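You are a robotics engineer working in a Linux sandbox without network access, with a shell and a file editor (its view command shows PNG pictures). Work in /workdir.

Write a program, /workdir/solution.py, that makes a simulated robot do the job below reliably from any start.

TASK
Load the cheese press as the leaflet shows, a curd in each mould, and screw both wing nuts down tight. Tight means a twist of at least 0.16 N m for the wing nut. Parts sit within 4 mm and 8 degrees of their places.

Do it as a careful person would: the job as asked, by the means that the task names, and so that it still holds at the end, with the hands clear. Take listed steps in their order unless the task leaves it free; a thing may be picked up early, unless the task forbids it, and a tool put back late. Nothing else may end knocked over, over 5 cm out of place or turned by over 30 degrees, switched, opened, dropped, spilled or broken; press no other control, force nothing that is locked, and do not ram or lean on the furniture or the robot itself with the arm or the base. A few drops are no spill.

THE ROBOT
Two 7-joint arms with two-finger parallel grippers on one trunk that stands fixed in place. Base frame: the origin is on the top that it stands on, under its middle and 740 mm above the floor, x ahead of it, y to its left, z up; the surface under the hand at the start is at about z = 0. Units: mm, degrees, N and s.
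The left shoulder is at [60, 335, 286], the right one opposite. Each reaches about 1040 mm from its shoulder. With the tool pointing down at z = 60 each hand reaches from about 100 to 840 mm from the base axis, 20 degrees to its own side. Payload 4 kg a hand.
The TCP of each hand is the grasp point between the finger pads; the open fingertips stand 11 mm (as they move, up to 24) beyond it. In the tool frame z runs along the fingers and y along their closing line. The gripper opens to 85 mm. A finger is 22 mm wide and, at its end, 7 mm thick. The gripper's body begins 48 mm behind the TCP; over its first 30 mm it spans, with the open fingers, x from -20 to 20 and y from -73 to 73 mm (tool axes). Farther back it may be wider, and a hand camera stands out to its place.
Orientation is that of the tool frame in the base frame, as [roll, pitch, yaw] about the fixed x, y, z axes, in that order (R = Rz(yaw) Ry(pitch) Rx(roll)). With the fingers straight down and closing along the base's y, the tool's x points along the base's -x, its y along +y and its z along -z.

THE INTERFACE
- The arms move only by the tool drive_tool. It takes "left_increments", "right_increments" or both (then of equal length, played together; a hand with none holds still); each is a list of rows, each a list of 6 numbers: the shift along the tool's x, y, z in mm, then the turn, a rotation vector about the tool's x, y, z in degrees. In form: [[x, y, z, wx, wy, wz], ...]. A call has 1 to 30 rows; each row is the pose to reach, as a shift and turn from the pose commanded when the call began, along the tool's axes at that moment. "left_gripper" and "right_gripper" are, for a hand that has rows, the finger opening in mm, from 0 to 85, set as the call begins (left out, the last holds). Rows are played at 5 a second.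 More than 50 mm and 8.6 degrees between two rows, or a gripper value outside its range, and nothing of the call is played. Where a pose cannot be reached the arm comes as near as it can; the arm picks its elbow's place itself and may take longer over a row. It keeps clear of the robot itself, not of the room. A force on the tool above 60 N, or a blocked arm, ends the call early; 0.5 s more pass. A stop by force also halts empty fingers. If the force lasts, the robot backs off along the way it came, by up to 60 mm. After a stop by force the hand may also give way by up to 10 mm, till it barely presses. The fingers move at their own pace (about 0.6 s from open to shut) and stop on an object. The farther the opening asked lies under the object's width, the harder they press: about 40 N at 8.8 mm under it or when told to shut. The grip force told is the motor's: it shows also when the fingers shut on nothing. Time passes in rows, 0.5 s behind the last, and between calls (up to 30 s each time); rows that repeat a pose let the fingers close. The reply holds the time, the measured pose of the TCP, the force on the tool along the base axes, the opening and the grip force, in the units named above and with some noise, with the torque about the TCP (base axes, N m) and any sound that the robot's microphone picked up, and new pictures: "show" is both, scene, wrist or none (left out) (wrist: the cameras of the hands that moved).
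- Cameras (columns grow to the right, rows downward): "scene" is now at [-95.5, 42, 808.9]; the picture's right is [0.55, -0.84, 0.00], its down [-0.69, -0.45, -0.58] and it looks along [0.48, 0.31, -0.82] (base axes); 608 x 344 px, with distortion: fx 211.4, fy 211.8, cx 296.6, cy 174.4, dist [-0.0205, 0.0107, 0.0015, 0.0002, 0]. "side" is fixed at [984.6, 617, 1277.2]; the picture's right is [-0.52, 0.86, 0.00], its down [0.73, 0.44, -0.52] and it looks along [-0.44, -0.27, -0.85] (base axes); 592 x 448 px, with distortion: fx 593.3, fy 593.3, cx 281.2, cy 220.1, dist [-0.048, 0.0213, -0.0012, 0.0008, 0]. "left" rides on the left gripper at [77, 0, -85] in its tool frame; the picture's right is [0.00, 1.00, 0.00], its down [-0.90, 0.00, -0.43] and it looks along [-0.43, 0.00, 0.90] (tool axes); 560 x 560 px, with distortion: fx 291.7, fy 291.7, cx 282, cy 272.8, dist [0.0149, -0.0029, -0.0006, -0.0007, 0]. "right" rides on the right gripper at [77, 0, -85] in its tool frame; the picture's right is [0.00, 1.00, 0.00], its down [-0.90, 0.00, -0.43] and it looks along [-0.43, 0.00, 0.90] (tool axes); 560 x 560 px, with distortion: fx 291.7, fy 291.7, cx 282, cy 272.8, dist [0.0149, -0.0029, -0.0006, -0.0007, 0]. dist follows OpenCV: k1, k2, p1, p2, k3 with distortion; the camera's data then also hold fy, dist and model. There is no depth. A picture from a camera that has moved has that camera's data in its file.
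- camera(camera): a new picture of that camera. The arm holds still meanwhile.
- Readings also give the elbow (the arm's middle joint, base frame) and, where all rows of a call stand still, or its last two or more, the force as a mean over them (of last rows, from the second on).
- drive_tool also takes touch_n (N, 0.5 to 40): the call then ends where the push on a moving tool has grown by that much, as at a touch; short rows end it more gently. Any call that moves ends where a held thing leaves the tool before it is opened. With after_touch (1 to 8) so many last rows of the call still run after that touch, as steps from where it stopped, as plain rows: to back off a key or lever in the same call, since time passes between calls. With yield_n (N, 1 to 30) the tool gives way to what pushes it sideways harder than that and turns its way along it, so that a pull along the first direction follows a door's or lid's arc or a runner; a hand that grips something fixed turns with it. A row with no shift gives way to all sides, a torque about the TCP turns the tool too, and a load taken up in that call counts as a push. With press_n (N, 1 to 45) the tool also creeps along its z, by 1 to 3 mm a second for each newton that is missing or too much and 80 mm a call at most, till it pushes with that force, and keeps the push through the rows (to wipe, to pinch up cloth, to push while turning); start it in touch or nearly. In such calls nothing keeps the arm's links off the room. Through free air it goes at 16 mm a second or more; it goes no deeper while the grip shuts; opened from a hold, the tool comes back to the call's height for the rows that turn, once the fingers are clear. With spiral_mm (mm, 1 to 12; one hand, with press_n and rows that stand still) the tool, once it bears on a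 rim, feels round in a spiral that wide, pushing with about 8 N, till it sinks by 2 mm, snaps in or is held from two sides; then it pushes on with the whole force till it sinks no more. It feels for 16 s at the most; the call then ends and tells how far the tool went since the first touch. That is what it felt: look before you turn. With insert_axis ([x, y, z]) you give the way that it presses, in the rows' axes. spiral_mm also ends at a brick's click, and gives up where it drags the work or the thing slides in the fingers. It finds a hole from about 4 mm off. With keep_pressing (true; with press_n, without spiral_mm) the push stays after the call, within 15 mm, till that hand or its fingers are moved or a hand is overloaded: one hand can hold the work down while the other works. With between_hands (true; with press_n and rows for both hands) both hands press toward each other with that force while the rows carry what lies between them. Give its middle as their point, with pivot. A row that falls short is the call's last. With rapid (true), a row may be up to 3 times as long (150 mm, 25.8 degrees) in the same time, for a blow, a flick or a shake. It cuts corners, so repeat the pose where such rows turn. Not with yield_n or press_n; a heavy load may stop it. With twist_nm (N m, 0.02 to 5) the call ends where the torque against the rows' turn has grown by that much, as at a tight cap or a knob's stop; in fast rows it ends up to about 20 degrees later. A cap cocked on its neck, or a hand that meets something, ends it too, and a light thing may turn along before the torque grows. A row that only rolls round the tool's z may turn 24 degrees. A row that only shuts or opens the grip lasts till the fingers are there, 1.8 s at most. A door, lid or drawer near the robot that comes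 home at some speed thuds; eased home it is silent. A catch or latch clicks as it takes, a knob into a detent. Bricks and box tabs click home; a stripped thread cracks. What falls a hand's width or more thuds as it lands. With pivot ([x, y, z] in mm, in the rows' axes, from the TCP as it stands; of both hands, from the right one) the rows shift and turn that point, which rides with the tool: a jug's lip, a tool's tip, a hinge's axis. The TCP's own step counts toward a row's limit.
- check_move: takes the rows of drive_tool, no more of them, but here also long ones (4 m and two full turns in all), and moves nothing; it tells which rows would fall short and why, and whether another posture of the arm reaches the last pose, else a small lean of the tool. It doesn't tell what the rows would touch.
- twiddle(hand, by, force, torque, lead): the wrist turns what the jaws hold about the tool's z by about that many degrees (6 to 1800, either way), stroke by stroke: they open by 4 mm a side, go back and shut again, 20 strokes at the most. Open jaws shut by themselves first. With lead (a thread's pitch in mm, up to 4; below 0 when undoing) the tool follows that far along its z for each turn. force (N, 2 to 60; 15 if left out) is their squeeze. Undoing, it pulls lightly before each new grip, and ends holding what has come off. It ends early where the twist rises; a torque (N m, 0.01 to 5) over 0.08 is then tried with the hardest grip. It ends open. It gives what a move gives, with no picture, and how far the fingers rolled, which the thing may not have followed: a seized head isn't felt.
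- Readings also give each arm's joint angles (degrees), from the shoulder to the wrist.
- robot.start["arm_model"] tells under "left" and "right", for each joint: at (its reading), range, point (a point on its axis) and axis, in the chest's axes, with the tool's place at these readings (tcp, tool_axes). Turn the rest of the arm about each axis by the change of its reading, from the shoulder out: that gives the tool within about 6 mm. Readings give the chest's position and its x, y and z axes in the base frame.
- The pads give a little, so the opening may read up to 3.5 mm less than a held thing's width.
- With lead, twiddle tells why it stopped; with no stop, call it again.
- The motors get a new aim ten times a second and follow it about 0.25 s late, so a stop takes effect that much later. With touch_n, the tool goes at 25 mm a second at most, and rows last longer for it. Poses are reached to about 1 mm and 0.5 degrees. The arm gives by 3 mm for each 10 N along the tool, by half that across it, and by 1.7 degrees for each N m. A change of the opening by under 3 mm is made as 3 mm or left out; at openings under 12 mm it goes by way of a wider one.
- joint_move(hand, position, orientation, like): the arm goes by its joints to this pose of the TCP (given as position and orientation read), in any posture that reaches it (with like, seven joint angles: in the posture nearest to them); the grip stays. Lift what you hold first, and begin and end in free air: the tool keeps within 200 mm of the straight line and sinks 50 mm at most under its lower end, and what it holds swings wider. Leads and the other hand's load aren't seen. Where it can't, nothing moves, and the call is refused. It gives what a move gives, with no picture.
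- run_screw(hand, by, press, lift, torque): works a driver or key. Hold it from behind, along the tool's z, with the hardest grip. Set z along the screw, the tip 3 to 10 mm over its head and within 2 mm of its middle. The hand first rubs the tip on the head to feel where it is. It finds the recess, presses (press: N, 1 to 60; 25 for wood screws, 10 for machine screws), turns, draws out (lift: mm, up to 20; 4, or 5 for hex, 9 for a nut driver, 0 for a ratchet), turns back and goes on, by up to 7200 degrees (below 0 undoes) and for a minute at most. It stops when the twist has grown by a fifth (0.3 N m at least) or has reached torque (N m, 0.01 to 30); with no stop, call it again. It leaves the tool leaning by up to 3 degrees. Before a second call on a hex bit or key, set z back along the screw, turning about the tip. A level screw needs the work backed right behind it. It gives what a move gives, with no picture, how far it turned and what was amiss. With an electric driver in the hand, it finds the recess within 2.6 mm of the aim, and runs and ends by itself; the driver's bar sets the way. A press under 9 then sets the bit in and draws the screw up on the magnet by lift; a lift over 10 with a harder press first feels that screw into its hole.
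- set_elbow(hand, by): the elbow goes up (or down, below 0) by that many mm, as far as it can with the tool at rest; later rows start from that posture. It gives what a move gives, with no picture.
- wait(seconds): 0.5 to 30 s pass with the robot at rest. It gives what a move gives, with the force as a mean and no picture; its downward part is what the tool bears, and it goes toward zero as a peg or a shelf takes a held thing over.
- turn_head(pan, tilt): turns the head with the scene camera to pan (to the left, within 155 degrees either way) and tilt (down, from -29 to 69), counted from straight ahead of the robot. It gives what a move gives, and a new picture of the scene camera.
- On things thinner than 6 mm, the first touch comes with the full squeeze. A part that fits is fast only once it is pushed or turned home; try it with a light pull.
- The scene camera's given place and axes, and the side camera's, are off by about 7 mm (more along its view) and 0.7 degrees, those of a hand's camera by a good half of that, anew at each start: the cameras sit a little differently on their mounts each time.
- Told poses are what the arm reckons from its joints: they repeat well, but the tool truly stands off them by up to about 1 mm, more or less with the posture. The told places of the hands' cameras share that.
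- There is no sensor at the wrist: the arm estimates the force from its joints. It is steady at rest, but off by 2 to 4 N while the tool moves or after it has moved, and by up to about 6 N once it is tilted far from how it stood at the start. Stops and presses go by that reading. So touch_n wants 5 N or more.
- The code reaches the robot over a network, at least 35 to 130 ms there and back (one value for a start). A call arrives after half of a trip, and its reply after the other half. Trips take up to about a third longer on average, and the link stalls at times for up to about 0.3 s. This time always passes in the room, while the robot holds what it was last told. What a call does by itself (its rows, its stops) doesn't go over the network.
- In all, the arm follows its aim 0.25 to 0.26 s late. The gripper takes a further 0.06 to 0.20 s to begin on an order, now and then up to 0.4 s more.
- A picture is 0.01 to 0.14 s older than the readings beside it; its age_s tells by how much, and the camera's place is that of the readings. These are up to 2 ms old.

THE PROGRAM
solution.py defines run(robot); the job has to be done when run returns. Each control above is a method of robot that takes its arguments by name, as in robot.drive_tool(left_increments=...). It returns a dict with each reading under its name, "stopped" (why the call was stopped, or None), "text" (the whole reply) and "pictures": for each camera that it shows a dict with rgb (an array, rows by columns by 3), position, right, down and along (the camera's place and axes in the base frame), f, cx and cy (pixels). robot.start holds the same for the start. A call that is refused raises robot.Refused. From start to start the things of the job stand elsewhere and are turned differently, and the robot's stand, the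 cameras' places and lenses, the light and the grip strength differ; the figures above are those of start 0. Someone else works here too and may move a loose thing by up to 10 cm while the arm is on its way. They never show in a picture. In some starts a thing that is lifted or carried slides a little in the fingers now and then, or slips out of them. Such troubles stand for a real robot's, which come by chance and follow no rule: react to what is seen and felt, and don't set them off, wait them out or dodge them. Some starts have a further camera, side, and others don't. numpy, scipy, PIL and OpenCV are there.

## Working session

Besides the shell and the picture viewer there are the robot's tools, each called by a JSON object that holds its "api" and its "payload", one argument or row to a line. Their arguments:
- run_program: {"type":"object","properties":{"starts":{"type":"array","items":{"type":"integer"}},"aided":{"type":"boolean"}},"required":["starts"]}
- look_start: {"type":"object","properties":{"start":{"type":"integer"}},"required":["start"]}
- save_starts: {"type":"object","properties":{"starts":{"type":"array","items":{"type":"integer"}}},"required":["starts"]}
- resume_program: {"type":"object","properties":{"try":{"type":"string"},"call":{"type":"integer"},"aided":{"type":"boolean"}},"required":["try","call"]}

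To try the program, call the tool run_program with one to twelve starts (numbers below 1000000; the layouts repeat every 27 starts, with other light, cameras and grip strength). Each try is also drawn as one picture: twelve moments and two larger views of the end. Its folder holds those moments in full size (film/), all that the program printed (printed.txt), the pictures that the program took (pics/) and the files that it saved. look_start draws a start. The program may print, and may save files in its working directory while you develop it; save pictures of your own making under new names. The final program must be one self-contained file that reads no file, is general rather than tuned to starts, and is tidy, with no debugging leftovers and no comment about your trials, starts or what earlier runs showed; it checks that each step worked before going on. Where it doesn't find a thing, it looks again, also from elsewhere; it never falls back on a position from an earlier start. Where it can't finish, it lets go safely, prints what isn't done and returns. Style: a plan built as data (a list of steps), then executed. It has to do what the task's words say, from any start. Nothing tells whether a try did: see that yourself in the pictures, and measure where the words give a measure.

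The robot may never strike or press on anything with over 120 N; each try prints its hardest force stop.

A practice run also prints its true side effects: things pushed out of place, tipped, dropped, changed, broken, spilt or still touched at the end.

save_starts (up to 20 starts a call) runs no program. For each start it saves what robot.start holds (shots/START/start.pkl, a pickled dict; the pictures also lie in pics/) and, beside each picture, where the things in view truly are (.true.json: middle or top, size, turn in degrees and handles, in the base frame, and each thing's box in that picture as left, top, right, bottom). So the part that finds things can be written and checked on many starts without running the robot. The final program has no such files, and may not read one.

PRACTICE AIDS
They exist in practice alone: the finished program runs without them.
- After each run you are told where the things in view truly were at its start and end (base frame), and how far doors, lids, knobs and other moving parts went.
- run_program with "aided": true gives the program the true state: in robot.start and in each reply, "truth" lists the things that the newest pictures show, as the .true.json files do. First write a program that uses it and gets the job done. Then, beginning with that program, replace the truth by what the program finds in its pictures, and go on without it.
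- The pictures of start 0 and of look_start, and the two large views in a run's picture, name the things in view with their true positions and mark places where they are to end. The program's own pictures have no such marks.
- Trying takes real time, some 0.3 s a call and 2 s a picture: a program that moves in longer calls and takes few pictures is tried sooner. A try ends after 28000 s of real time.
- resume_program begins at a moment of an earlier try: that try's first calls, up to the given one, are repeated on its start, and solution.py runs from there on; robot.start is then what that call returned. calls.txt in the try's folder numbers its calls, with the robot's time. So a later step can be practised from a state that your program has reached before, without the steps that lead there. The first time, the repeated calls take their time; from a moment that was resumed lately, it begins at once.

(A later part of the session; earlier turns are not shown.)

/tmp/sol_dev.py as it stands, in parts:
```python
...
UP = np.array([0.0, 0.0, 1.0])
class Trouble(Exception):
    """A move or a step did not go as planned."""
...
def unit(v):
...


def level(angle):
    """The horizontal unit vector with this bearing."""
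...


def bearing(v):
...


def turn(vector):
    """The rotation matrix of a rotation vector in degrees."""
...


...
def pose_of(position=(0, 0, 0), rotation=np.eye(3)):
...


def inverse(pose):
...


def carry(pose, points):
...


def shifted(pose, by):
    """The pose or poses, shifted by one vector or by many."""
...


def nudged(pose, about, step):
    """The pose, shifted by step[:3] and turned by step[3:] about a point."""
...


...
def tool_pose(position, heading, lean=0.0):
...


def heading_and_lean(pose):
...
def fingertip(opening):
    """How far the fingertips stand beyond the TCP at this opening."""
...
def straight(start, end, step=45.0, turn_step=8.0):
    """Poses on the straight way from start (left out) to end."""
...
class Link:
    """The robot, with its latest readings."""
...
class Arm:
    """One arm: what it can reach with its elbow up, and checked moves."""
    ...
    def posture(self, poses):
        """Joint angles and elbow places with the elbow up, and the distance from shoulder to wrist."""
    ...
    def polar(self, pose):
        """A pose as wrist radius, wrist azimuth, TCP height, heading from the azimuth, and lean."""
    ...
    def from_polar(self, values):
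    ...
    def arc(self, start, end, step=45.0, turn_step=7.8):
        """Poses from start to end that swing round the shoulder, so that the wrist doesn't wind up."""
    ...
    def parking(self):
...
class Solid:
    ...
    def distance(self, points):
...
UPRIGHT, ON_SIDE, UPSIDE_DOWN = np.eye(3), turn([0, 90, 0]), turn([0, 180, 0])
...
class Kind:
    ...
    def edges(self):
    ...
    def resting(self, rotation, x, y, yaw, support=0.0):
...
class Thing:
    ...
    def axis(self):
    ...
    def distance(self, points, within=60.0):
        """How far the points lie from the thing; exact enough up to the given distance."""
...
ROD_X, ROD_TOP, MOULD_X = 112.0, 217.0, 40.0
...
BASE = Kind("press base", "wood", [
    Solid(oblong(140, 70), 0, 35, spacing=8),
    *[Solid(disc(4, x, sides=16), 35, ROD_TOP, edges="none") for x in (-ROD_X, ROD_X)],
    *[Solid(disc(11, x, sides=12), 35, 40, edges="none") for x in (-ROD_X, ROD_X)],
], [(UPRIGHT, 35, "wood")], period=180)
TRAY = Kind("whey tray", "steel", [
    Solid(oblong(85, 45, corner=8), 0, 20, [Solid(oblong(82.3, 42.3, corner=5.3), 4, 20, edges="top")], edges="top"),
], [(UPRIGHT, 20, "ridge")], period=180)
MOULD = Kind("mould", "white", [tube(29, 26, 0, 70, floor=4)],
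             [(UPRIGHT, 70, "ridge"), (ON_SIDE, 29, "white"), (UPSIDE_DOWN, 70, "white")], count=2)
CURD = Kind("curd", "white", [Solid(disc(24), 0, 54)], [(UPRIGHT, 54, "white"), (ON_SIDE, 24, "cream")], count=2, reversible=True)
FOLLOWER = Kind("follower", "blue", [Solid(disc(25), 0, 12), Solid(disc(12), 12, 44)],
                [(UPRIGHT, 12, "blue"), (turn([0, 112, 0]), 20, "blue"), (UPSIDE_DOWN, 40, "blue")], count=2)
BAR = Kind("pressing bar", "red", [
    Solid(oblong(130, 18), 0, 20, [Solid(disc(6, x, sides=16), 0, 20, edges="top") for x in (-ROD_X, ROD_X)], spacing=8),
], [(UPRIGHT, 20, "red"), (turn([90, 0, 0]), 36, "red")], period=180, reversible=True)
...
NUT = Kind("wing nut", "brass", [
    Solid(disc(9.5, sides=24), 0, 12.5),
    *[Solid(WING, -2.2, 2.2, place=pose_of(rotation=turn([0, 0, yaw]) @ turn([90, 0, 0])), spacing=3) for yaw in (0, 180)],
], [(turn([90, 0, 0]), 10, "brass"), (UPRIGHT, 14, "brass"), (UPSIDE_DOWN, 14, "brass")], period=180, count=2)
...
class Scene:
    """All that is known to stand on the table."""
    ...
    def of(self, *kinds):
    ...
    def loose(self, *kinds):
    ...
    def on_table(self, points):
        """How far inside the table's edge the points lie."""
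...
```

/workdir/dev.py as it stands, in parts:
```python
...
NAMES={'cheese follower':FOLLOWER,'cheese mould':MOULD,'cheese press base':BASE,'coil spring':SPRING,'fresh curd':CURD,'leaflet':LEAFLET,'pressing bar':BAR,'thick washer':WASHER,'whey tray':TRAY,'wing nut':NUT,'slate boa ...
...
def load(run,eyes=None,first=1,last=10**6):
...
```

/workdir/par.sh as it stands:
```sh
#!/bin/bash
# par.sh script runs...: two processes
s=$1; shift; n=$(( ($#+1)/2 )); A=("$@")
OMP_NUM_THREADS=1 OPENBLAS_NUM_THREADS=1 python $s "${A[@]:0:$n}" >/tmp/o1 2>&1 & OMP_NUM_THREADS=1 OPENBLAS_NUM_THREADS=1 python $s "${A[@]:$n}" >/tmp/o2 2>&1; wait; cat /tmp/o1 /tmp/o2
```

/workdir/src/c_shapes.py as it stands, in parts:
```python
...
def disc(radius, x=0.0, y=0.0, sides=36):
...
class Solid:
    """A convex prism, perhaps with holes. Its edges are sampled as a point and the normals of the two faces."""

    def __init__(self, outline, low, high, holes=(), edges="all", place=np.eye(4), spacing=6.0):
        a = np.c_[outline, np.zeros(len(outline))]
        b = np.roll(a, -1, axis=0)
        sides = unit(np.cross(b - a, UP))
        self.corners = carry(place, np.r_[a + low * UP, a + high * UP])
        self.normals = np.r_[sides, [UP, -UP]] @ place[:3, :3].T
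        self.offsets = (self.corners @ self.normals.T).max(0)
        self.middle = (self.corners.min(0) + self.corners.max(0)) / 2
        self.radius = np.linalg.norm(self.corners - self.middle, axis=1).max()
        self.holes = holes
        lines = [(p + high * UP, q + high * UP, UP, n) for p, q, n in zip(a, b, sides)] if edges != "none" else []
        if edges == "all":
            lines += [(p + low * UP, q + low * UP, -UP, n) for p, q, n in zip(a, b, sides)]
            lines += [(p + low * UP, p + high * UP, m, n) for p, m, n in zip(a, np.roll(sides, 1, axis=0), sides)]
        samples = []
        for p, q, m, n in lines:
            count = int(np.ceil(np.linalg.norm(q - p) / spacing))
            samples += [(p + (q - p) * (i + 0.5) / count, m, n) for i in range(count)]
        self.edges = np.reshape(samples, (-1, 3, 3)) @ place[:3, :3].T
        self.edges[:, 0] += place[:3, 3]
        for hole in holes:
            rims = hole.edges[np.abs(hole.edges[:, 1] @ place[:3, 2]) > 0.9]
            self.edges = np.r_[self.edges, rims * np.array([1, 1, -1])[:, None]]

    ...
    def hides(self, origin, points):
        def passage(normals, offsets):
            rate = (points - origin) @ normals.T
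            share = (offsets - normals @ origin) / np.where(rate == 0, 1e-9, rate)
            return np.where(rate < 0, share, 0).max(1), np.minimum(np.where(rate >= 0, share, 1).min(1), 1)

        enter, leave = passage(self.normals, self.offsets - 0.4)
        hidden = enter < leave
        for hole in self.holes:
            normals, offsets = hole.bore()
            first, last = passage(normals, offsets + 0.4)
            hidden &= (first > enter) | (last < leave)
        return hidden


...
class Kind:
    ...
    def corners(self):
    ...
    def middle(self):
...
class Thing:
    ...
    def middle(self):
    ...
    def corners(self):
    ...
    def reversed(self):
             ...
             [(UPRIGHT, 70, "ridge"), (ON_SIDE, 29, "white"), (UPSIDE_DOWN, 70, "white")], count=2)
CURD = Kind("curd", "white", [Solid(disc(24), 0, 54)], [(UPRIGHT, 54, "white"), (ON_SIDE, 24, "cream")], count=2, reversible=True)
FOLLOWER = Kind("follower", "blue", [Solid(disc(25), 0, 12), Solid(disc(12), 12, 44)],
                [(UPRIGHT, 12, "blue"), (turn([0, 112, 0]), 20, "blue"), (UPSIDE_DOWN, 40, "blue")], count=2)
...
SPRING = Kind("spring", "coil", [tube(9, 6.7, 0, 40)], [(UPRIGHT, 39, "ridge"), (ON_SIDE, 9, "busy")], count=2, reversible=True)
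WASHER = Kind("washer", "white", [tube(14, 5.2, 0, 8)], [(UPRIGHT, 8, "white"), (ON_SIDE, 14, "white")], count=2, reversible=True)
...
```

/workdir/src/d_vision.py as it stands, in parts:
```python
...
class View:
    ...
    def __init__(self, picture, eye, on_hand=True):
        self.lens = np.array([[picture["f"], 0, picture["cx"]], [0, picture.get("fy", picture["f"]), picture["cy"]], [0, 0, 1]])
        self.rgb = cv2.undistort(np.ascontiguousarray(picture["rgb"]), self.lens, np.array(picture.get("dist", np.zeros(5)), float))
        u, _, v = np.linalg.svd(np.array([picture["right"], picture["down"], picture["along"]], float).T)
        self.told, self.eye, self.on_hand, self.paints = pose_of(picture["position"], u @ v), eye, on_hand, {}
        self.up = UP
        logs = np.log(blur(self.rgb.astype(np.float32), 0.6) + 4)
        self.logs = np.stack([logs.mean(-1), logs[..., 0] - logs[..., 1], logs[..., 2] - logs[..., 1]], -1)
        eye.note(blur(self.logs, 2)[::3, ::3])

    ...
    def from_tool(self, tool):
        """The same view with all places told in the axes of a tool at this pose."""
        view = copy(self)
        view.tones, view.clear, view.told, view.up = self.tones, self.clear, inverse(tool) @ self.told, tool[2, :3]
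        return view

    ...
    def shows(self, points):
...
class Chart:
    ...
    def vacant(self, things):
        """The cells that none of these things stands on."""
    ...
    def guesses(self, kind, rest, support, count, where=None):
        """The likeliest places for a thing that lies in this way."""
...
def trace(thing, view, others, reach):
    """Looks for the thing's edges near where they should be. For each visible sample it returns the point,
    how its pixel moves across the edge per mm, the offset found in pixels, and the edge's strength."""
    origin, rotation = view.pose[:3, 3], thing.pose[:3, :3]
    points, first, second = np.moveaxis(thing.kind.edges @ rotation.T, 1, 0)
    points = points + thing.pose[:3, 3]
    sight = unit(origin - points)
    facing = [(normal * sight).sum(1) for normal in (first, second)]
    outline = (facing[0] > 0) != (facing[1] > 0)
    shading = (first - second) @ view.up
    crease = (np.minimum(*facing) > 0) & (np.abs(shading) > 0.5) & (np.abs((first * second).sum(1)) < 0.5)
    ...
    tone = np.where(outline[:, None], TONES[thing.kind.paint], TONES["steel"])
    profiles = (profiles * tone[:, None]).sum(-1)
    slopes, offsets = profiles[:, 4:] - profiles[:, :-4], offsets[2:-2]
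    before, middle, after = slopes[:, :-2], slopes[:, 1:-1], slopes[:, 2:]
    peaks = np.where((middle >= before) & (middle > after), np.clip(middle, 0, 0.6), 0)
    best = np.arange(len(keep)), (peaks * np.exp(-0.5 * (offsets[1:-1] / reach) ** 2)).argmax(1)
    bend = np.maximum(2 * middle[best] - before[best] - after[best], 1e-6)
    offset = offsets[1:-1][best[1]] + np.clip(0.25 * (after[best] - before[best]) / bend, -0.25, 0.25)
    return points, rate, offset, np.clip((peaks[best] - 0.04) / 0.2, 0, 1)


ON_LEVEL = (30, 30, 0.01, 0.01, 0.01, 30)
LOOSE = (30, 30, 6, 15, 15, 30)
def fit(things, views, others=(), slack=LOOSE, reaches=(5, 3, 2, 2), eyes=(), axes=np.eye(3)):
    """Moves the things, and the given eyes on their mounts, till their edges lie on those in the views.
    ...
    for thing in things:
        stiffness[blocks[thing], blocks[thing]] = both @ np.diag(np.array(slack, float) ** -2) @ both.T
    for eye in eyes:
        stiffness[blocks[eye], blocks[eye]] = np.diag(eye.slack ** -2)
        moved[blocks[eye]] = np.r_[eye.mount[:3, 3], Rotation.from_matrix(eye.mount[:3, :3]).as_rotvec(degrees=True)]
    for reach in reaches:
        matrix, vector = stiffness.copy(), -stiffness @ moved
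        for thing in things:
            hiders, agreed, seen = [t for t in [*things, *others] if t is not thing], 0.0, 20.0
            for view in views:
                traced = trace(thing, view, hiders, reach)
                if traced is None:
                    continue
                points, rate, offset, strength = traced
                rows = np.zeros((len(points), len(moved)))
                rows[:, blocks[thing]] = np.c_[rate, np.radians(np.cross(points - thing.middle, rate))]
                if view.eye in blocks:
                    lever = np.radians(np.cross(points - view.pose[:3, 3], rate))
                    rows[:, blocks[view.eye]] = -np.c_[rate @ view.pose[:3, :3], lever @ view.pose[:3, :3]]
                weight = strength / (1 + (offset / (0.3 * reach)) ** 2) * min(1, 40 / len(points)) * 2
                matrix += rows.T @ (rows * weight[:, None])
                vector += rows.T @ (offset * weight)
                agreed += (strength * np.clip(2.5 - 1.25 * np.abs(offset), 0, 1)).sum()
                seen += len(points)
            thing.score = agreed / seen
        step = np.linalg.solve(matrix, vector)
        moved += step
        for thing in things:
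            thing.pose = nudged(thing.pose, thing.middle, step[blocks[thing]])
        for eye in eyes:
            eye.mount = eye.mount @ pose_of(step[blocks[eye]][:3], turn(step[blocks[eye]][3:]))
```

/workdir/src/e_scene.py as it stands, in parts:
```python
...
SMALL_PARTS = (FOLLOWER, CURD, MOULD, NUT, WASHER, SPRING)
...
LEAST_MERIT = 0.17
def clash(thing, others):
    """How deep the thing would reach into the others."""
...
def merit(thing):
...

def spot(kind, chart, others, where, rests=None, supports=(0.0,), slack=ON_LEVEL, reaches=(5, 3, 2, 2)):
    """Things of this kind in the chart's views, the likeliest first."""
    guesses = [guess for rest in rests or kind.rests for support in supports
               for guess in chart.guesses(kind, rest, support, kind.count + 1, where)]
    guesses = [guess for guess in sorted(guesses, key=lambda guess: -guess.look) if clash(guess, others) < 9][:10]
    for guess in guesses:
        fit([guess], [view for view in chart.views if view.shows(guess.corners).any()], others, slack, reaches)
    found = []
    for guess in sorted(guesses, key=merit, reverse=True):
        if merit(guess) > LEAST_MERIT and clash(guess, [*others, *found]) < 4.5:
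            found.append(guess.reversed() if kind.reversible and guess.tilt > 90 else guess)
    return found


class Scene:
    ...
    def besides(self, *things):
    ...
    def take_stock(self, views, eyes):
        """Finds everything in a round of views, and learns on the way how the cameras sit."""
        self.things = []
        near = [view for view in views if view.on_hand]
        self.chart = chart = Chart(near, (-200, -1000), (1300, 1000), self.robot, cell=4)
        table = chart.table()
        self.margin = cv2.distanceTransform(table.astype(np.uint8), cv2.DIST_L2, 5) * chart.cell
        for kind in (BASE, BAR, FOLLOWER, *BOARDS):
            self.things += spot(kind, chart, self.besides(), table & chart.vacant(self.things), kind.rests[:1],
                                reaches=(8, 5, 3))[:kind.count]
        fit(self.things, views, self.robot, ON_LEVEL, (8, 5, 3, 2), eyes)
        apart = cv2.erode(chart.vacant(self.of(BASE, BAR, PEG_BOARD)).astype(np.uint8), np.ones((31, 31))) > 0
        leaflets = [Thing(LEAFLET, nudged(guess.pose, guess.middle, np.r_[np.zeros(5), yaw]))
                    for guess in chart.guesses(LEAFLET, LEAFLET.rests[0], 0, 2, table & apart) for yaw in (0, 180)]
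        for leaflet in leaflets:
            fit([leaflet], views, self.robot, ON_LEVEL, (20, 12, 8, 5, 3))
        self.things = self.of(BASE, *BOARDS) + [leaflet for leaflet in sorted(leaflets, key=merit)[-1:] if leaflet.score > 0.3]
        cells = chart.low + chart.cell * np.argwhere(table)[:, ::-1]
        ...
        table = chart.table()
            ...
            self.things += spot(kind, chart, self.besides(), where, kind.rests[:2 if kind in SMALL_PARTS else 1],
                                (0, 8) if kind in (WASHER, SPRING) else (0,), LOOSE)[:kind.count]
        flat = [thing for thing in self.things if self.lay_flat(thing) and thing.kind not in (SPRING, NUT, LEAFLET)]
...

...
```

View /workdir/v/a.png

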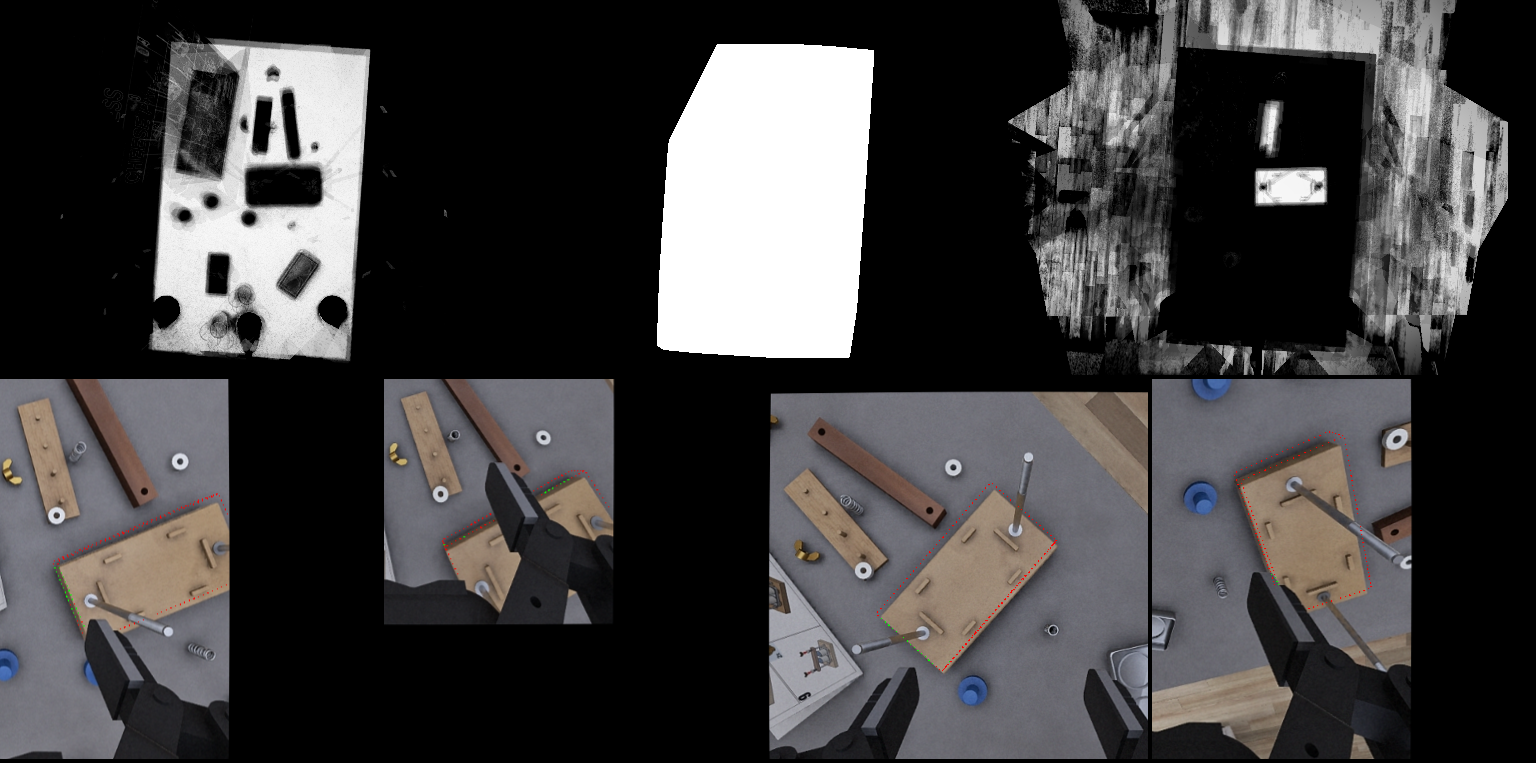

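```bash
cd /workdir && python - <<'E'
p='src/e_scene.py'; s=open(p).read()
s=s.replace('''            self.things += spot(kind, chart, self.besides(), table & chart.vacant(self.things), kind.rests[:1],
                                reaches=(8, 5, 3))[:kind.count]
        fit(self.things, views, self.robot, ON_LEVEL, (8, 5, 3, 2), eyes)
''','''            guesses = chart.guesses(kind, kind.rests[0], 0, kind.count, table & chart.vacant(self.things))
            self.things += [guess for guess in guesses if guess.look > 0.35]
        fit(self.things, views, self.robot, ON_LEVEL, (14, 10, 6, 4, 3, 2), eyes)
        self.things = [thing for thing in self.things if thing.score > 0.35]
''')
s=s.replace("(0, 8) if kind in (WASHER, SPRING) else (0,), LOOSE)","(0, 8) if kind in SMALL_PARTS else (0,), LOOSE)")
s=s.replace('''        if merit(guess) > LEAST_MERIT and clash(guess, [*others, *found]) < 4.5:
            found.append(guess.reversed() if kind.reversible and guess.tilt > 90 else guess)
    return found
''','''        if len(found) < kind.count and merit(guess) > LEAST_MERIT / 2 and clash(guess, found) < 4.5:
            if slack is LOOSE and kind in SMALL_PARTS and (guess.score < 0.7 or 5 < guess.tilt % 90 < 85):
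                guess = rock(guess, chart.views, others)
            if merit(guess) > LEAST_MERIT and clash(guess, [*others, *found]) < 4.5:
                found.append(guess.reversed() if kind.reversible and guess.tilt > 90 else guess)
    return found
''')
s=s.replace('''def spot(kind''','''def rock(thing, views, others):
    """Tries whether the thing fits the views better when it leans on something."""
    views = [view for view in views if view.shows(thing.corners).any()]
    top = np.r_[thing.middle[:2], thing.corners[:, 2].max()]
    tries = [replace(thing, pose=nudged(thing.pose, top, np.r_[0, 0, 2, 18 * level(way)])) for way in range(0, 360, 60)]
    for other in tries:
        fit([other], views, others, LOOSE, (5, 3, 2, 2))
        other.score -= 0.02
    return max([thing, *tries], key=merit)


def spot(kind''')
s=s.replace("LOOSE)[:kind.count]","LOOSE)")
open(p,'w').write(s)
p='src/d_vision.py'; s=open(p).read()
s=s.replace("the offset found in pixels, and the edge's strength.","the offset found in pixels, the edge's strength and its trust.")
s=s.replace("    return points, rate, offset, np.clip((peaks[best] - 0.04) / 0.2, 0, 1)","""    underneath = np.minimum(first @ view.up, second @ view.up) < -0.8
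    return points, rate, offset, np.clip((peaks[best] - 0.04) / 0.2, 0, 1), np.where(underneath, view.shadowed, 1)""")
s=s.replace("        self.up = UP\n","        self.up, self.shadowed = UP, 0.1\n")
s=s.replace("        view.tones, view.clear, view.told, view.up = self.tones, self.clear, inverse(tool) @ self.told, tool[2, :3]\n","        view.tones, view.clear, view.told = self.tones, self.clear, inverse(tool) @ self.told\n        view.up, view.shadowed = tool[2, :3], 0.6\n")
s=s.replace("points, rate, offset, strength = traced","points, rate, offset, strength, trust = traced")
s=s.replace("weight = strength / (1","weight = strength * trust / (1").replace("min(1, 40 / len(points))","min(1, 40 / trust.sum())").replace("agreed += (strength * np","agreed += (strength * trust * np").replace("seen += len(points)","seen += trust.sum()")
s=s.replace("is not thing], 0.0, 20.0","is not thing], 0.0, 8.0")
open(p,'w').write(s)
p='src/c_shapes.py'; s=open(p).read()
s=s.replace("place=np.eye(4), spacing=6.0):","place=np.eye(4), spacing=6.0, bevel=0.0):")
s=s.replace("            samples += [(p + (q - p) * (i + 0.5) / count, m, n) for i in range(count)]","            inset = bevel * (m + n) * (m @ n < 0.5)\n            samples += [(p + (q - p) * (i + 0.5) / count - inset, m, n) for i in range(count)]")
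s=s.replace("        self.holes = holes\n","        self.holes, self.skin = holes, 0.4 + bevel\n").replace("self.offsets - 0.4)","self.offsets - self.skin)")
s=s.replace("[Solid(disc(24), 0, 54)]","[Solid(disc(24), 0, 54, bevel=1)]")
s=s.replace("[Solid(disc(25), 0, 12), Solid(disc(12), 12, 44)]","[Solid(disc(25), 0, 12), Solid(disc(11.8), 12, 44)]")
open(p,'w').write(s)
E
./par.sh tv6.py runs/019_* runs/018_*
```

```text
27 34s 18 []
28 29s 18 [] spring [-0.7 -1.2 -0. ] tilt 90/90 0.67/0.40;
29 31s 18 [] spring [-0.4 -0.1  0. ] tilt 0/0 0.44/0.64;
30 32s 18 [] whey tray [-0.2  0.2  0. ] tilt 0/0 0.36/0.77; spring [-0.3  0.5  0. ] tilt 0/0 0.40/0.63;
31 42s 18 [] whey tray [ 0.2 -0.4 -0. ] tilt 0/0 0.39/0.76;
32 36s 18 [] leaflet [-1.1 -2.  -0. ] tilt 0/0 1.00/0.63;
33 28s 18 []
34 33s 18 [] leaflet [ 1.  -2.9 -0.7] tilt 0/0 1.00/0.69;
35 36s 18 []
36 32s 18 [] leaflet [-1.6  0.1 -0.6] tilt 0/0 1.00/0.76;
37 34s 18 [] leaflet [-2.1  0.2  0. ] tilt 0/0 1.00/0.70;
38 48s 18 [] leaflet [ 0.9 -1.9  0.7] tilt 0/0 1.00/0.55; wing nut [2.8 0.2 0.4] tilt 90/90 0.78/0.77; spring [ 1.6 -0.4  0. ] tilt 0/0 0.53/0.80;
t0 33s 18 []
18 28s 18 [] leaflet [-2.2 -0.5  0. ] tilt 0/0 1.00/0.79; whey tray [-0.5 -0.4  0. ] tilt 0/0 0.33/0.80;
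t5 35s 18 [] spring [0.5 0.8 0. ] tilt 0/0 0.42/0.70;
```

```bash
cd /workdir && cat > src/f_plan.py <<'E'
# ---------------------------------------------------------------- the job as data

@dataclass(frozen=True, eq=False)
class Step:
    """A part goes onto the thing that an earlier step has set."""
    name: str
    kind: Kind
    onto: str
    x: float            # along the thing it goes onto
    z: float            # the part's underside over that thing's
    entry: float        # how far over its place it first meets what guides it
    fall: float = 0.0   # how far over its place it is let go
    screw: bool = False


PLAN = [
    Step("tray", TRAY, "base", 0, 35, entry=10),
    Step("first mould", MOULD, "tray", -MOULD_X, 4, entry=16),
    Step("second mould", MOULD, "tray", MOULD_X, 4, entry=16),
    Step("first curd", CURD, "first mould", 0, 4, entry=66, fall=29),
    Step("second curd", CURD, "second mould", 0, 4, entry=66, fall=29),
    Step("first follower", FOLLOWER, "first mould", 0, 58, entry=12),
    Step("second follower", FOLLOWER, "second mould", 0, 58, entry=12),
    Step("bar", BAR, "base", 0, 141, entry=76),
    Step("first spring", SPRING, "base", -ROD_X, 161, entry=56),
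    Step("second spring", SPRING, "base", ROD_X, 161, entry=56),
    Step("first washer", WASHER, "base", -ROD_X, 201, entry=16),
    Step("second washer", WASHER, "base", ROD_X, 201, entry=16),
    Step("first wing nut", NUT, "base", -ROD_X, ROD_TOP, entry=0, screw=True),
    Step("second wing nut", NUT, "base", ROD_X, ROD_TOP, entry=0, screw=True),
]


@dataclass(frozen=True)
class Hold:
    """The pads close to `shut` on a part this wide, between two heights along its axis."""
    width: float
    shut: float
    low: float
    high: float
    lean: float = 65.0          # how far the hand may lean against the part's axis as it fits it
    spots: tuple = ((0.0, 0.0),)


UPRIGHT_HOLDS = {
    TRAY: Hold(2.7, 0, 7, 20, 25, ((0, 43.6), (0, -43.6))),
    MOULD: Hold(58, 51, 45, 70, 35),
    CURD: Hold(48, 41.5, 41, 54, 25),
    FOLLOWER: Hold(24, 14, 21, 44, 35),
    BAR: Hold(36, 26, 3, 20, 45, ((0, 0), (30, 0), (-30, 0))),
    SPRING: Hold(18, 8, 20, 40),
    WASHER: Hold(28, 18, 1.2, 8, 45),
    NUT: Hold(19, 9, 1.5, 12.5, 4),
}
LYING_HOLDS = {
    MOULD: Hold(58, 51, 30, 46, 0),
    CURD: Hold(48, 41.5, 21, 37, 0),
    FOLLOWER: Hold(24, 14, 24, 38, 0),
    SPRING: Hold(18, 8, 16, 32),
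    WASHER: Hold(28, 18, 0, 8, 0),
    NUT: Hold(48, 38, 11, 27, 0),
}
SELF_RIGHTING = {MOULD: 15, CURD: 15, FOLLOWER: 30, WASHER: 30}


# ---------------------------------------------------------------- planning

HOVER = 55.0
PADS = 18


def hand_balls(opening):
    """Balls (x, y, z, radius) that cover the hand, in the tool's axes; the first PADS are the fingertips."""
    y, tip = opening / 2, fingertip(opening)
    pads = [(x, y + 3.5, tip - z, 3.5) for x in (-7.5, 0, 7.5) for z in (3.5, 11, 19)]
    finger = [(x, *ball) for x in (-5, 5) for ball in
              [(y + 8, tip - 29, 8), (y + 18, tip - 45, 12), (y / 2 + 36, tip / 2 - 58, 16), (53, -66, 18)]]
    finger += [(x, y / 2 + 12, tip / 2 - 60, 8) for x in (-12, 12)]
    body = [(0, y, -70, 22) for y in (-18, 18)] + [(0, 0, -100, 38), (0, 0, -130, 38)]
    body += [(0, 0, z, 47) for z in (-165, -205, -250, -300)]
    body += [(48, 0, -100, 16), (72, 0, -92, 20), (87, 0, -92, 20), (-38, 0, -90, 20), (-38, 0, -106, 20)]
    body += [(x, y, -146, 20) for x in (45, 70) for y in (-28, 0, 28)]
    mirror = np.array([1, -1, 1, 1])
    return np.r_[pads, pads * mirror, finger, finger * mirror, body]


def pad_place(lean, low, high, width):
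    """Where the TCP is, ahead and up from a part's axis, when leaning pads cover it best from low to high."""
    x, z = np.meshgrid(np.linspace(-11, 11, 12), fingertip(width) - np.linspace(0, 30, 31))
    c, s = np.cos(np.radians(lean)), np.sin(np.radians(lean))
    ahead, up = x * c + z * s, x * s - z * c
    height = low - up.min()
    return -ahead[height + up <= high].mean(), height


@dataclass
class Grasp:
    arm: Arm
    pose: np.ndarray
    held: np.ndarray        # the part's pose in the tool's axes
    hold: Hold
    opening: float
    cost: float = 0.0

    @property
    def lean(self):
        """The tool's lean when the part stands upright."""
        return float(np.degrees(np.arctan2(self.held[0, 2], -self.held[2, 2])))

    @property
    def release(self):
        return self.hold.width + 9


@dataclass
class Carry:
    """A grasp, and the tool poses at which the part could then be let go, the best first."""
    grasp: Grasp
    goals: list
    cost: float
    final: bool


class Planner:
    """Finds grasps, places and ways that the arms can reach without touching anything."""

    def __init__(self, scene, arms):
        self.scene, self.arms, self.shunned = scene, arms, []

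    def balls(self, arm, poses, opening):
        hand = hand_balls(opening)
        wrist, elbow = arm.wrist(poses), arm.posture(poses)[1]
        forearm = wrist[:, None] + np.linspace(0.2, 1, 5)[:, None] * (elbow - wrist)[:, None]
        centres = np.einsum("nij,mj->nmi", poses[:, :3, :3], hand[:, :3]) + poses[:, None, :3, 3]
        return np.concatenate([centres, forearm], 1), np.r_[hand[:, 3], np.full(5, 48)]

    def room(self, arm, poses, opening, ignore=(), load=None, ignore_pads=()):
        """For each pose, how far the hand and its load stay from everything beyond the least that they need."""
        poses = np.asarray(poses)
        centres, radii = self.balls(arm, poses.reshape(-1, 4, 4), opening)
        needs = radii + np.where(np.arange(len(radii)) < PADS, 0.3, 3.0)
        if load is not None:
            points = load.kind.edges[::max(1, len(load.kind.edges) // 90), 0]
            points = np.r_[carry(load.pose, points), load.corners[::max(1, len(load.corners) // 24)]]
            flat = poses.reshape(-1, 4, 4)
            centres = np.concatenate([centres, np.einsum("nij,mj->nmi", flat[:, :3, :3], points) + flat[:, None, :3, 3]], 1)
            needs = np.r_[needs, np.zeros(len(points))]
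        room = (centres[..., 2] - needs).min(1)
        low, high = centres.min(1) - 90, centres.max(1) + 90
        for thing in self.scene.besides(*ignore):
            corners = thing.corners
            near = np.flatnonzero(((low < corners.max(0)) & (high > corners.min(0))).all(1))
            first = PADS if thing in ignore_pads else 0
            if len(near):
                gaps = thing.distance(centres[near, first:], 90.0) - needs[first:] - (8 if thing in self.scene.robot else 0)
                room[near] = np.minimum(room[near], gaps.min(1))
        for other in self.arms:
            if other is not arm:
                parked = other.parking()[None]
                theirs, their_radii = self.balls(other, parked, 85)
                upper_arm = other.shoulder + np.linspace(0, 1, 8)[:, None] * (other.posture(parked)[1][0] - other.shoulder)
                theirs = np.r_[theirs[0, their_radii > 15], upper_arm]
                their_radii = np.r_[their_radii[their_radii > 15], np.full(8, 55)]
                big = np.flatnonzero(needs > 15)
                gaps = np.linalg.norm(centres[:, big, None] - theirs, axis=-1) - needs[big, None] - their_radii - 15
                room = np.minimum(room, gaps.min((1, 2)))
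        return np.minimum(room, 40).reshape(poses.shape[:-2])

    def rate(self, arm, poses, opening, lifts, **options):
        """What it costs to come straight down onto each pose; infinite where that can't be done."""
        columns = shifted(poses[:, None], np.array(lifts, float)[:, None] * UP)
        ease = arm.ease(columns).min(1)
        cost = np.where(ease > 0, np.maximum(0, 25 - ease) / 12, np.inf)
        able = np.flatnonzero(ease > 0)
        if len(able):
            room = self.room(arm, columns[able], opening, **options)
            cost[able] += np.where(room.min(1) > 0, np.maximum(0, 7 - room[:, 1:].min(1)) / 5, np.inf)
        for other, pose in self.shunned:
            if other is arm:
                alike = (np.einsum("nij,ij->n", poses[:, :3, :3], pose[:3, :3]) > 2.8)
                cost += 2.5 * (alike & (np.linalg.norm(poses[:, :3, 3] - pose[:3, 3], axis=1) < 25))
        return cost

    def grasp_at(self, arm, part, heading, lean, spot):
        """The grasp with this heading and lean; the closing fingers set the part square to them."""
        ahead, closing = level(heading), level(heading - 90)
        square = np.degrees(np.cross(part.axis, unit(part.axis - closing * (part.axis @ closing))))
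        pose = nudged(part.pose, part.middle, np.r_[0, 0, 0, square])
        slant = np.degrees(np.arctan2(pose[:3, 2] @ ahead, pose[2, 2]))
        if part.tilt < 50:
            hold = UPRIGHT_HOLDS[part.kind]
            forward, height = pad_place(lean + slant, hold.low, hold.high, hold.width)
            position = carry(pose, [*spot, height]) + forward * np.cross(pose[:3, 2], closing)
        else:
            hold = LYING_HOLDS[part.kind]
            middle = carry(pose, [0, 0, (hold.low + hold.high) / 2])
            forward, height = pad_place(lean, max(middle[2] - 9, part.corners[:, 2].min() + 1.5), middle[2] + 8, hold.width)
            position = np.r_[(middle + forward * ahead)[:2], height]
        tool = tool_pose(position, heading, lean)
        return Grasp(arm, tool, inverse(tool) @ pose, hold, min(85, hold.width + (20 if part.kind is TRAY else 15)),
                     (np.linalg.norm(square) / 8) ** 2)

    def headings(self, part):
        if part.kind.period and part.tilt < 50:
            return bearing(part.pose[:3, 0]) + np.array([0, 180])
        around = bearing(part.axis) + np.arange(0, 360, 15)
        return around[np.abs(level(around - 90) @ part.axis) < 0.15]

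    def grasps(self, arm, part, leans=(0, 12, -12, 24, -24, -35, 35, 45, -45, 55, 62)):
        """All grasps of this part that the arm can take."""
        holds = UPRIGHT_HOLDS if part.tilt < 50 else LYING_HOLDS
        if part.kind not in holds or np.linalg.norm(part.middle - arm.shoulder) > 1050:
            return []
        ways = [part, part.reversed()] if part.kind.reversible and part.tilt >= 50 else [part]
        grasps = []
        for way in ways:
            for heading in self.headings(way):
                slant = np.degrees(np.arctan2(way.axis @ level(heading), way.axis[2])) if way.tilt < 50 else 0
                grasps += [self.grasp_at(arm, way, heading, lean - slant, spot)
                           for lean in leans for spot in holds[part.kind].spots]
        return self.affordable(grasps, part)

    def affordable(self, grasps, part):
        """Adds to each grasp what its pose costs, and narrows the opening where room is scarce."""
        if not grasps:
            return []
        arm, hold, opening = grasps[0].arm, grasps[0].hold, grasps[0].opening
        poses = np.array([grasp.pose for grasp in grasps])
        cost = self.rate(arm, poses, opening, (0, 6, 15, 32, HOVER), ignore_pads=[part])
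        tight = np.flatnonzero(np.isinf(cost))
        if len(tight):
            cost[tight] = 1 + self.rate(arm, poses[tight], hold.width + 7, (0, 6, 15, 32, HOVER), ignore_pads=[part])
        able = np.flatnonzero(np.isfinite(cost))
        if len(able):
            cost[able[self.room(arm, poses[able], hold.width, ignore_pads=[part]) < 0]] = np.inf
        return [replace(grasp, opening=hold.width + 7 if i in tight else opening,
                        cost=grasp.cost + cost[i] + (heading_and_lean(grasp.pose)[1] / 40) ** 2)
                for i, grasp in enumerate(grasps) if np.isfinite(cost[i])]

    def seat(self, step):
        """The pose that the step's part is to take."""
        under = self.scene.placed[step.onto].pose
        return pose_of(carry(under, [step.x, 0, step.z]), turn(bearing(under[:3, 0]) * UP))

    def seatings(self, step, grasp, part):
        """The tool poses that set the held part at its place, with their costs, the best first."""
        if abs(grasp.lean) > grasp.hold.lean:
            return []
        arm, seat = grasp.arm, shifted(self.seat(step), step.fall * UP)
        yaws = np.arange(0, 360, 180 if step.kind in (TRAY, BAR) else 10)
        poses = np.array([seat @ pose_of(rotation=turn(yaw * UP)) @ inverse(grasp.held) for yaw in yaws])
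        top = step.entry - step.fall + 25
        cost = self.rate(arm, poses, grasp.release, np.r_[0, np.arange(8, top, 16), top], ignore=[part])
        if step.screw:
            cost += [0 if np.isfinite(c) and self.can_turn(arm, pose, START_TURN) else np.inf for pose, c in zip(poses, cost)]
        cost += (grasp.lean / 35) ** 2
        return [(cost[i], poses[i]) for i in np.argsort(cost) if np.isfinite(cost[i])]

    def can_turn(self, arm, pose, by):
        """Whether the wrist can turn this far clockwise from the pose without going round through its limit."""
        turned = np.array([pose @ pose_of(rotation=turn(angle * UP)) for angle in np.linspace(0, by, 13)])
        return arm.ease(turned).min() > 0

    def direct(self, step, part, arms, leans=None):
        """The best way to take the part straight to its place, or None."""
        best = None
        for arm in arms:
            known = {}
            for grasp in sorted(self.grasps(arm, part, *[leans] if leans else []), key=lambda grasp: grasp.cost):
                if best and grasp.cost > best.cost:
                    break
                key = (round(grasp.lean), *np.round(inverse(grasp.held)[:2, 3] if part.kind in (TRAY, BAR) else []))
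                if key not in known:
                    known[key] = self.seatings(step, grasp, part)
                if known[key]:
                    cost, goal = min(((cost + self.travel(arm, grasp.pose, goal), goal) for cost, goal in known[key]),
                                     key=lambda option: option[0])
                    if not best or grasp.cost + cost < best.cost:
                        best = Carry(grasp, [goal], grasp.cost + cost, True)
        return best

    def travel(self, arm, start, end):
        a, b = arm.polar(start), arm.polar(end)
        return np.linalg.norm(end[:2, 3] - start[:2, 3]) / 800 + abs(a[3] - b[3]) / 500

    def free_spots(self, part):
        """Places on the bare table with room for the part and a hand."""
        x, y = np.meshgrid(np.arange(150, 900, 30), np.arange(-750, 750, 30))
        spots = np.r_[np.c_[x.ravel(), y.ravel(), np.full(x.size, 4)], [[*part.middle[:2], 4]]]
        spots = spots[self.scene.on_table(spots) > part.kind.radius + 70]
        gaps = np.min([thing.distance(spots, 250.0) for thing in self.scene.besides(part)], axis=0) - part.kind.radius
        return spots[gaps > 25, :2], gaps[gaps > 25]

    def settings(self, grasp, part, spot, rest=0.0):
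        """The tool poses that set the held part down at a spot, upright or tilted by rest, with their costs."""
        arm, options = grasp.arm, []
        headings = np.arange(0, 360, 15)
        for left in {0, SELF_RIGHTING.get(part.kind, 0)}:
            lean = np.sign(grasp.lean) * (abs(grasp.lean) - rest - left)
            if abs(lean) > 70 or (left and abs(grasp.lean) < 50):
                continue
            poses = np.array([tool_pose(np.zeros(3), heading, lean) for heading in headings])
            corners = carry(poses[0] @ grasp.held, part.kind.corners)
            balls = hand_balls(grasp.release)
            lowest = (carry(poses[0], balls[:, :3])[:, 2] - balls[:, 3] - np.where(np.arange(len(balls)) < PADS, 0.5, 3.5)).min()
            fall = max(0, corners[:, 2].min() - lowest)
            if fall > (10 if part.kind in SELF_RIGHTING else 0.5):
                continue
            middles = (poses @ grasp.held)[:, :3] @ np.r_[part.kind.middle, 1]
            poses = shifted(poses, np.c_[spot - middles[:, :2], np.full(len(poses), fall - corners[:, 2].min())])
            cost = self.rate(arm, poses, grasp.release, (0, 8, 20, 38, HOVER), ignore=[part])
            cost += left / 10 + fall / 4 + (lean / 60) ** 2 + [self.travel(arm, grasp.pose, pose) for pose in poses]
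            options += [(c, pose) for c, pose in zip(cost, poses) if np.isfinite(c)]
        return sorted(options, key=lambda option: option[0])

    def by_table(self, step, part):
        """The best way to set the part down on the table so that it can go to its place from there, or None."""
        spots, gaps = self.free_spots(part)
        seat = self.seat(step)[:2, 3]
        best = None
        for arm in self.arms:
            grasps = sorted(self.grasps(arm, part), key=lambda grasp: grasp.cost + max(0, abs(grasp.lean) - 55) / 8)
            grasps = list({round(grasp.lean / 10): grasp for grasp in grasps[::-1]}.values())
            grasps = sorted(grasps, key=lambda grasp: grasp.cost + max(0, abs(grasp.lean) - 55) / 8)[:3]
            for taker in self.arms if grasps else ():
                probe = self.grasp_at(taker, Thing(part.kind, np.eye(4)), 0, 0, UPRIGHT_HOLDS[part.kind].spots[0])
                if not self.seatings(step, probe, part) and not self.seatings(
                        step, self.grasp_at(taker, Thing(part.kind, np.eye(4)), 0, 24, probe.hold.spots[0]), part):
                    continue
                reach = [np.linalg.norm(spots - a.shoulder[:2], axis=1) for a in (arm, taker)]
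                effort = ((np.linalg.norm(spots - part.middle[:2], axis=1) + np.linalg.norm(spots - seat, axis=1)) / 800
                          + np.maximum(0, 70 - gaps) / 30 + np.maximum(0, np.abs(reach[1] - 470) - 130) / 40
                          + np.maximum(0, np.abs(reach[0] - 520) - 170) / 60)
                tried = []
                for spot in spots[np.argsort(effort)]:
                    if len(tried) == 6 or (best and len(tried) >= 2):
                        break
                    if all(np.linalg.norm(spot - other) > 70 for other in tried):
                        tried.append(spot)
                        for grasp in grasps:
                            option = self.stopover(step, part, grasp, spot, taker)
                            if option and (not best or option.cost < best.cost):
                                best = option
        return best

    def stopover(self, step, part, grasp, spot, taker):
        before = part.pose
        try:
            for cost, goal in self.settings(grasp, part, spot)[:8 if part.kind.period else 1]:
                landed = goal @ grasp.held
                part.pose = part.kind.resting(UPRIGHT, *spot, bearing(landed[:3, 0]))
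                onward = self.direct(step, part, [taker], (0,) if step.screw else (0, 24))
                if onward:
                    return Carry(grasp, [goal], 2 + grasp.cost + cost + onward.cost, False)
        finally:
            part.pose = before
        return None

    def choose(self, step, parts):
        """The part to take next and what to do with it."""
        options = [(part, self.direct(step, part, self.arms)) for part in parts]
        if not any(carry and carry.cost < 5 for _, carry in options):
            options += [(part, self.by_table(step, part)) for part in parts]
        return min((option for option in options if option[1]), key=lambda option: option[1].cost, default=(None, None))

    def route(self, arm, start, end, opening, load=None, ignore=()):
        """Poses from start to end: straight up, round the shoulder no higher than is needed, and straight down."""
        tops = [thing.corners[:, 2].max() for thing in self.scene.loose(TRAY, BAR, *SMALL_PARTS) if thing not in ignore]
        hanging = 25 if load is None else -(carry(start @ load.pose, load.kind.corners)[:, 2].min() - start[2, 3])
        floor = min(max(tops, default=25), 75) + 12 + hanging
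        middle = (start[:3, 3] + end[:3, 3]) / 2
        sidesteps = [[shifted(end, 150 * level(way))] for way in range(0, 360, 45)]
        sidesteps += [[shifted(start, 150 * level(way))] for way in range(0, 360, 90)]
        sidesteps += [[arm.from_polar([430, bearing(middle - arm.shoulder), middle[2], 0, 0])]]
        best, least = None, np.inf
        for stops in [[]] + sidesteps:
            corners = [start, *stops, end]
            way = np.array([start] + [pose for a, b in zip(corners, corners[1:]) for pose in arm.arc(a, b, 22, 9)])
            way[:, 2, 3] = floor if load is not None else np.maximum(floor, np.linspace(start[2, 3], end[2, 3], len(way)))
            if len(way) > least:
                continue
            poses = self.lifted(arm, way, start, end, opening, load, ignore)
            if poses is not None:
                cost = len(way) + np.maximum(0, poses[:, 2, 3] - way[0, 2, 3]).sum() / (60 if load is not None else 400)
                if cost < least:
                    best, least = poses, cost
                if not stops and (load is None or poses[:, 2, 3].max() < max(floor, end[2, 3]) + 45):
                    break
        if best is None:
            raise Trouble("there is no free way for the arm")
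        return list(best)

    def lifted(self, arm, way, start, end, opening, load, ignore):
        """The way, raised over what stands in it and joined to its start and end, or None."""
        margin, heights, waiting = 8 if load is not None else 14, np.full(len(way), np.nan), np.arange(len(way))
        for lift in np.arange(0, 330, 15):
            poses = shifted(way[waiting], lift * UP)
            free = arm.ease(poses) > 0
            if free.any():
                free[free] = self.room(arm, poses[free], opening, ignore, load) > margin
            heights[waiting[free]], waiting = poses[free, 2, 3], waiting[~free]
            if not len(waiting):
                break
        else:
            return None
        heights = np.lib.stride_tricks.sliding_window_view(np.pad(heights, 1, "edge"), 3).max(1)
        way = shifted(way, (heights - way[:, 2, 3])[:, None] * UP)
        ends = [start, *way, end]
        poses = np.array([pose for a, b in zip(ends, ends[1:]) for pose in straight(a, b, 25, 10)])
        room = self.room(arm, np.r_[poses, [start]], opening, ignore, load)
        return poses if arm.ease(poses).min() > min(0, arm.ease(start)) - 2 and room.min() > min(0, room[-1]) - 1 else None


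E
sed -i 's/^SELF_RIGHTING = \(.*\)$/SELF_RIGHTING = \1\nSTART_TURN = 270.0/' src/f_plan.py
cat > tp1.py <<'E'
from dev import *
import pickle
def layout(s):
    T={}
    fs=glob.glob(f'shots/{s}/pics/*.true.json')
    for t in [t for f in fs for t in json.load(open(f))['things']]+[t for f in glob.glob(f'runs/019_start{s+27}/survey.json') for t in json.load(open(f))['truth']]: T[t['name'],tuple(t['centre'])]=t
    out=[]
    for t in T.values():
        k=NAMES[t['name']]; R=turn([90,0,0]) if k is NUT else ON_SIDE if t['tilt']==90 else UPRIGHT
        z=t['foot_top_z'][0] if t['tilt'] in(0,90) else 8
        out.append(Thing(k,k.resting(R,*t['centre'][:2],t['yaw'],z)))
    return out
def world(s):
    rob=types.SimpleNamespace(start=pickle.load(open(f'shots/{s}/start.pkl','rb')),Refused=Exception)
    link=Link(rob); arms=[Arm(link,x) for x in('left','right')]
    sc=Scene([a.shoulder for a in arms]); sc.things=layout(s)
    hull=cv2.convexHull(np.concatenate([t.corners[:,:2] for t in sc.things]).astype(np.float32))
    sc.on_table=lambda P:np.array([cv2.pointPolygonTest(hull,(float(p[0]),float(p[1])),True)+90 for p in P])
    sc.placed['base']=sc.of(BASE)[0]
    return sc,arms,Planner(sc,arms)
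if __name__=='__main__':
  for s in map(int,sys.argv[1:]):
    sc,arms,pl=world(s); t0=time.time(); out=[]; tr=0
    for step in PLAN:
        o=''
        for k in range(3):
            part,c=pl.choose(step,sc.loose(step.kind))
            if c is None: o+='FAIL'; part=sc.loose(step.kind)[0]; break
            g=c.grasp; a=g.arm; lean=heading_and_lean(g.pose)[1]; t1=time.time()
            try:
                pl.route(a,a.parking(),shifted(g.pose,HOVER*UP),g.opening)
                r=pl.route(a,shifted(g.pose,20*UP),shifted(c.goals[0],(step.entry-step.fall+25 if c.final else 20)*UP),g.hold.width,Thing(part.kind,g.held),[part]); 
                h=max(carry(p@g.held,part.kind.corners)[:,2].min() for p in r)-(step.entry+25+pl.seat(step)[2,3] if c.final else 87)
            except Trouble: h=999
            tr+=time.time()-t1
            o+=a.side[0].upper()+(f'{lean:.0f}' if abs(lean)>1 else '')+(f'^{h:.0f}' if h>45 else '')
            if c.final: o+=f'({c.cost:.0f})' if c.cost>3.5 else ''; break
            o+='>'; l=c.goals[0]@g.held; part.pose=part.kind.resting(UPRIGHT,*carry(l,part.kind.middle)[:2],bearing(l[:3,0]))
        part.pose=pl.seat(step); sc.placed[step.name]=part; out.append(step.kind.name.split()[-1][:2]+':'+o)
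    print(s,f'{time.time()-t0:.0f}s/{tr:.0f}',*out,flush=True)
E
timeout 560 ./par.sh tp1.py 0 1 2 5 7 11
```

```text
0 18s/3 tr:L mo:FAIL mo:FAIL cu:L-12 cu:L fo:FAIL fo:FAIL ba:L sp:L-24 sp:L-24 wa:L wa:R nu:R-45>L nu:FAIL
1 15s/2 tr:R^57 mo:FAIL mo:FAIL cu:R cu:R fo:FAIL fo:FAIL ba:L12 sp:L24 sp:FAIL wa:L wa:L-12 nu:FAIL nu:FAIL
2 16s/3 tr:R mo:FAIL mo:FAIL cu:L cu:L-12 fo:FAIL fo:FAIL ba:L12 sp:L24 sp:R-24 wa:L12 wa:R-12 nu:R-35^85>L nu:FAIL
5 13s/2 tr:L mo:FAIL mo:FAIL cu:R cu:R12 fo:FAIL fo:FAIL ba:R12 sp:R-24 sp:R24 wa:R wa:L12 nu:R55>R nu:FAIL
7 13s/2 tr:L^162 mo:FAIL mo:FAIL cu:R cu:R12 fo:FAIL fo:FAIL ba:R12 sp:R24 sp:R24 wa:R12 wa:L35 nu:R-35>R nu:FAIL
11 12s/1 tr:L mo:FAIL mo:FAIL cu:R cu:R-12 fo:FAIL fo:FAIL ba:R12 sp:R24 sp:L24 wa:R wa:R12 nu:FAIL nu:FAIL
```

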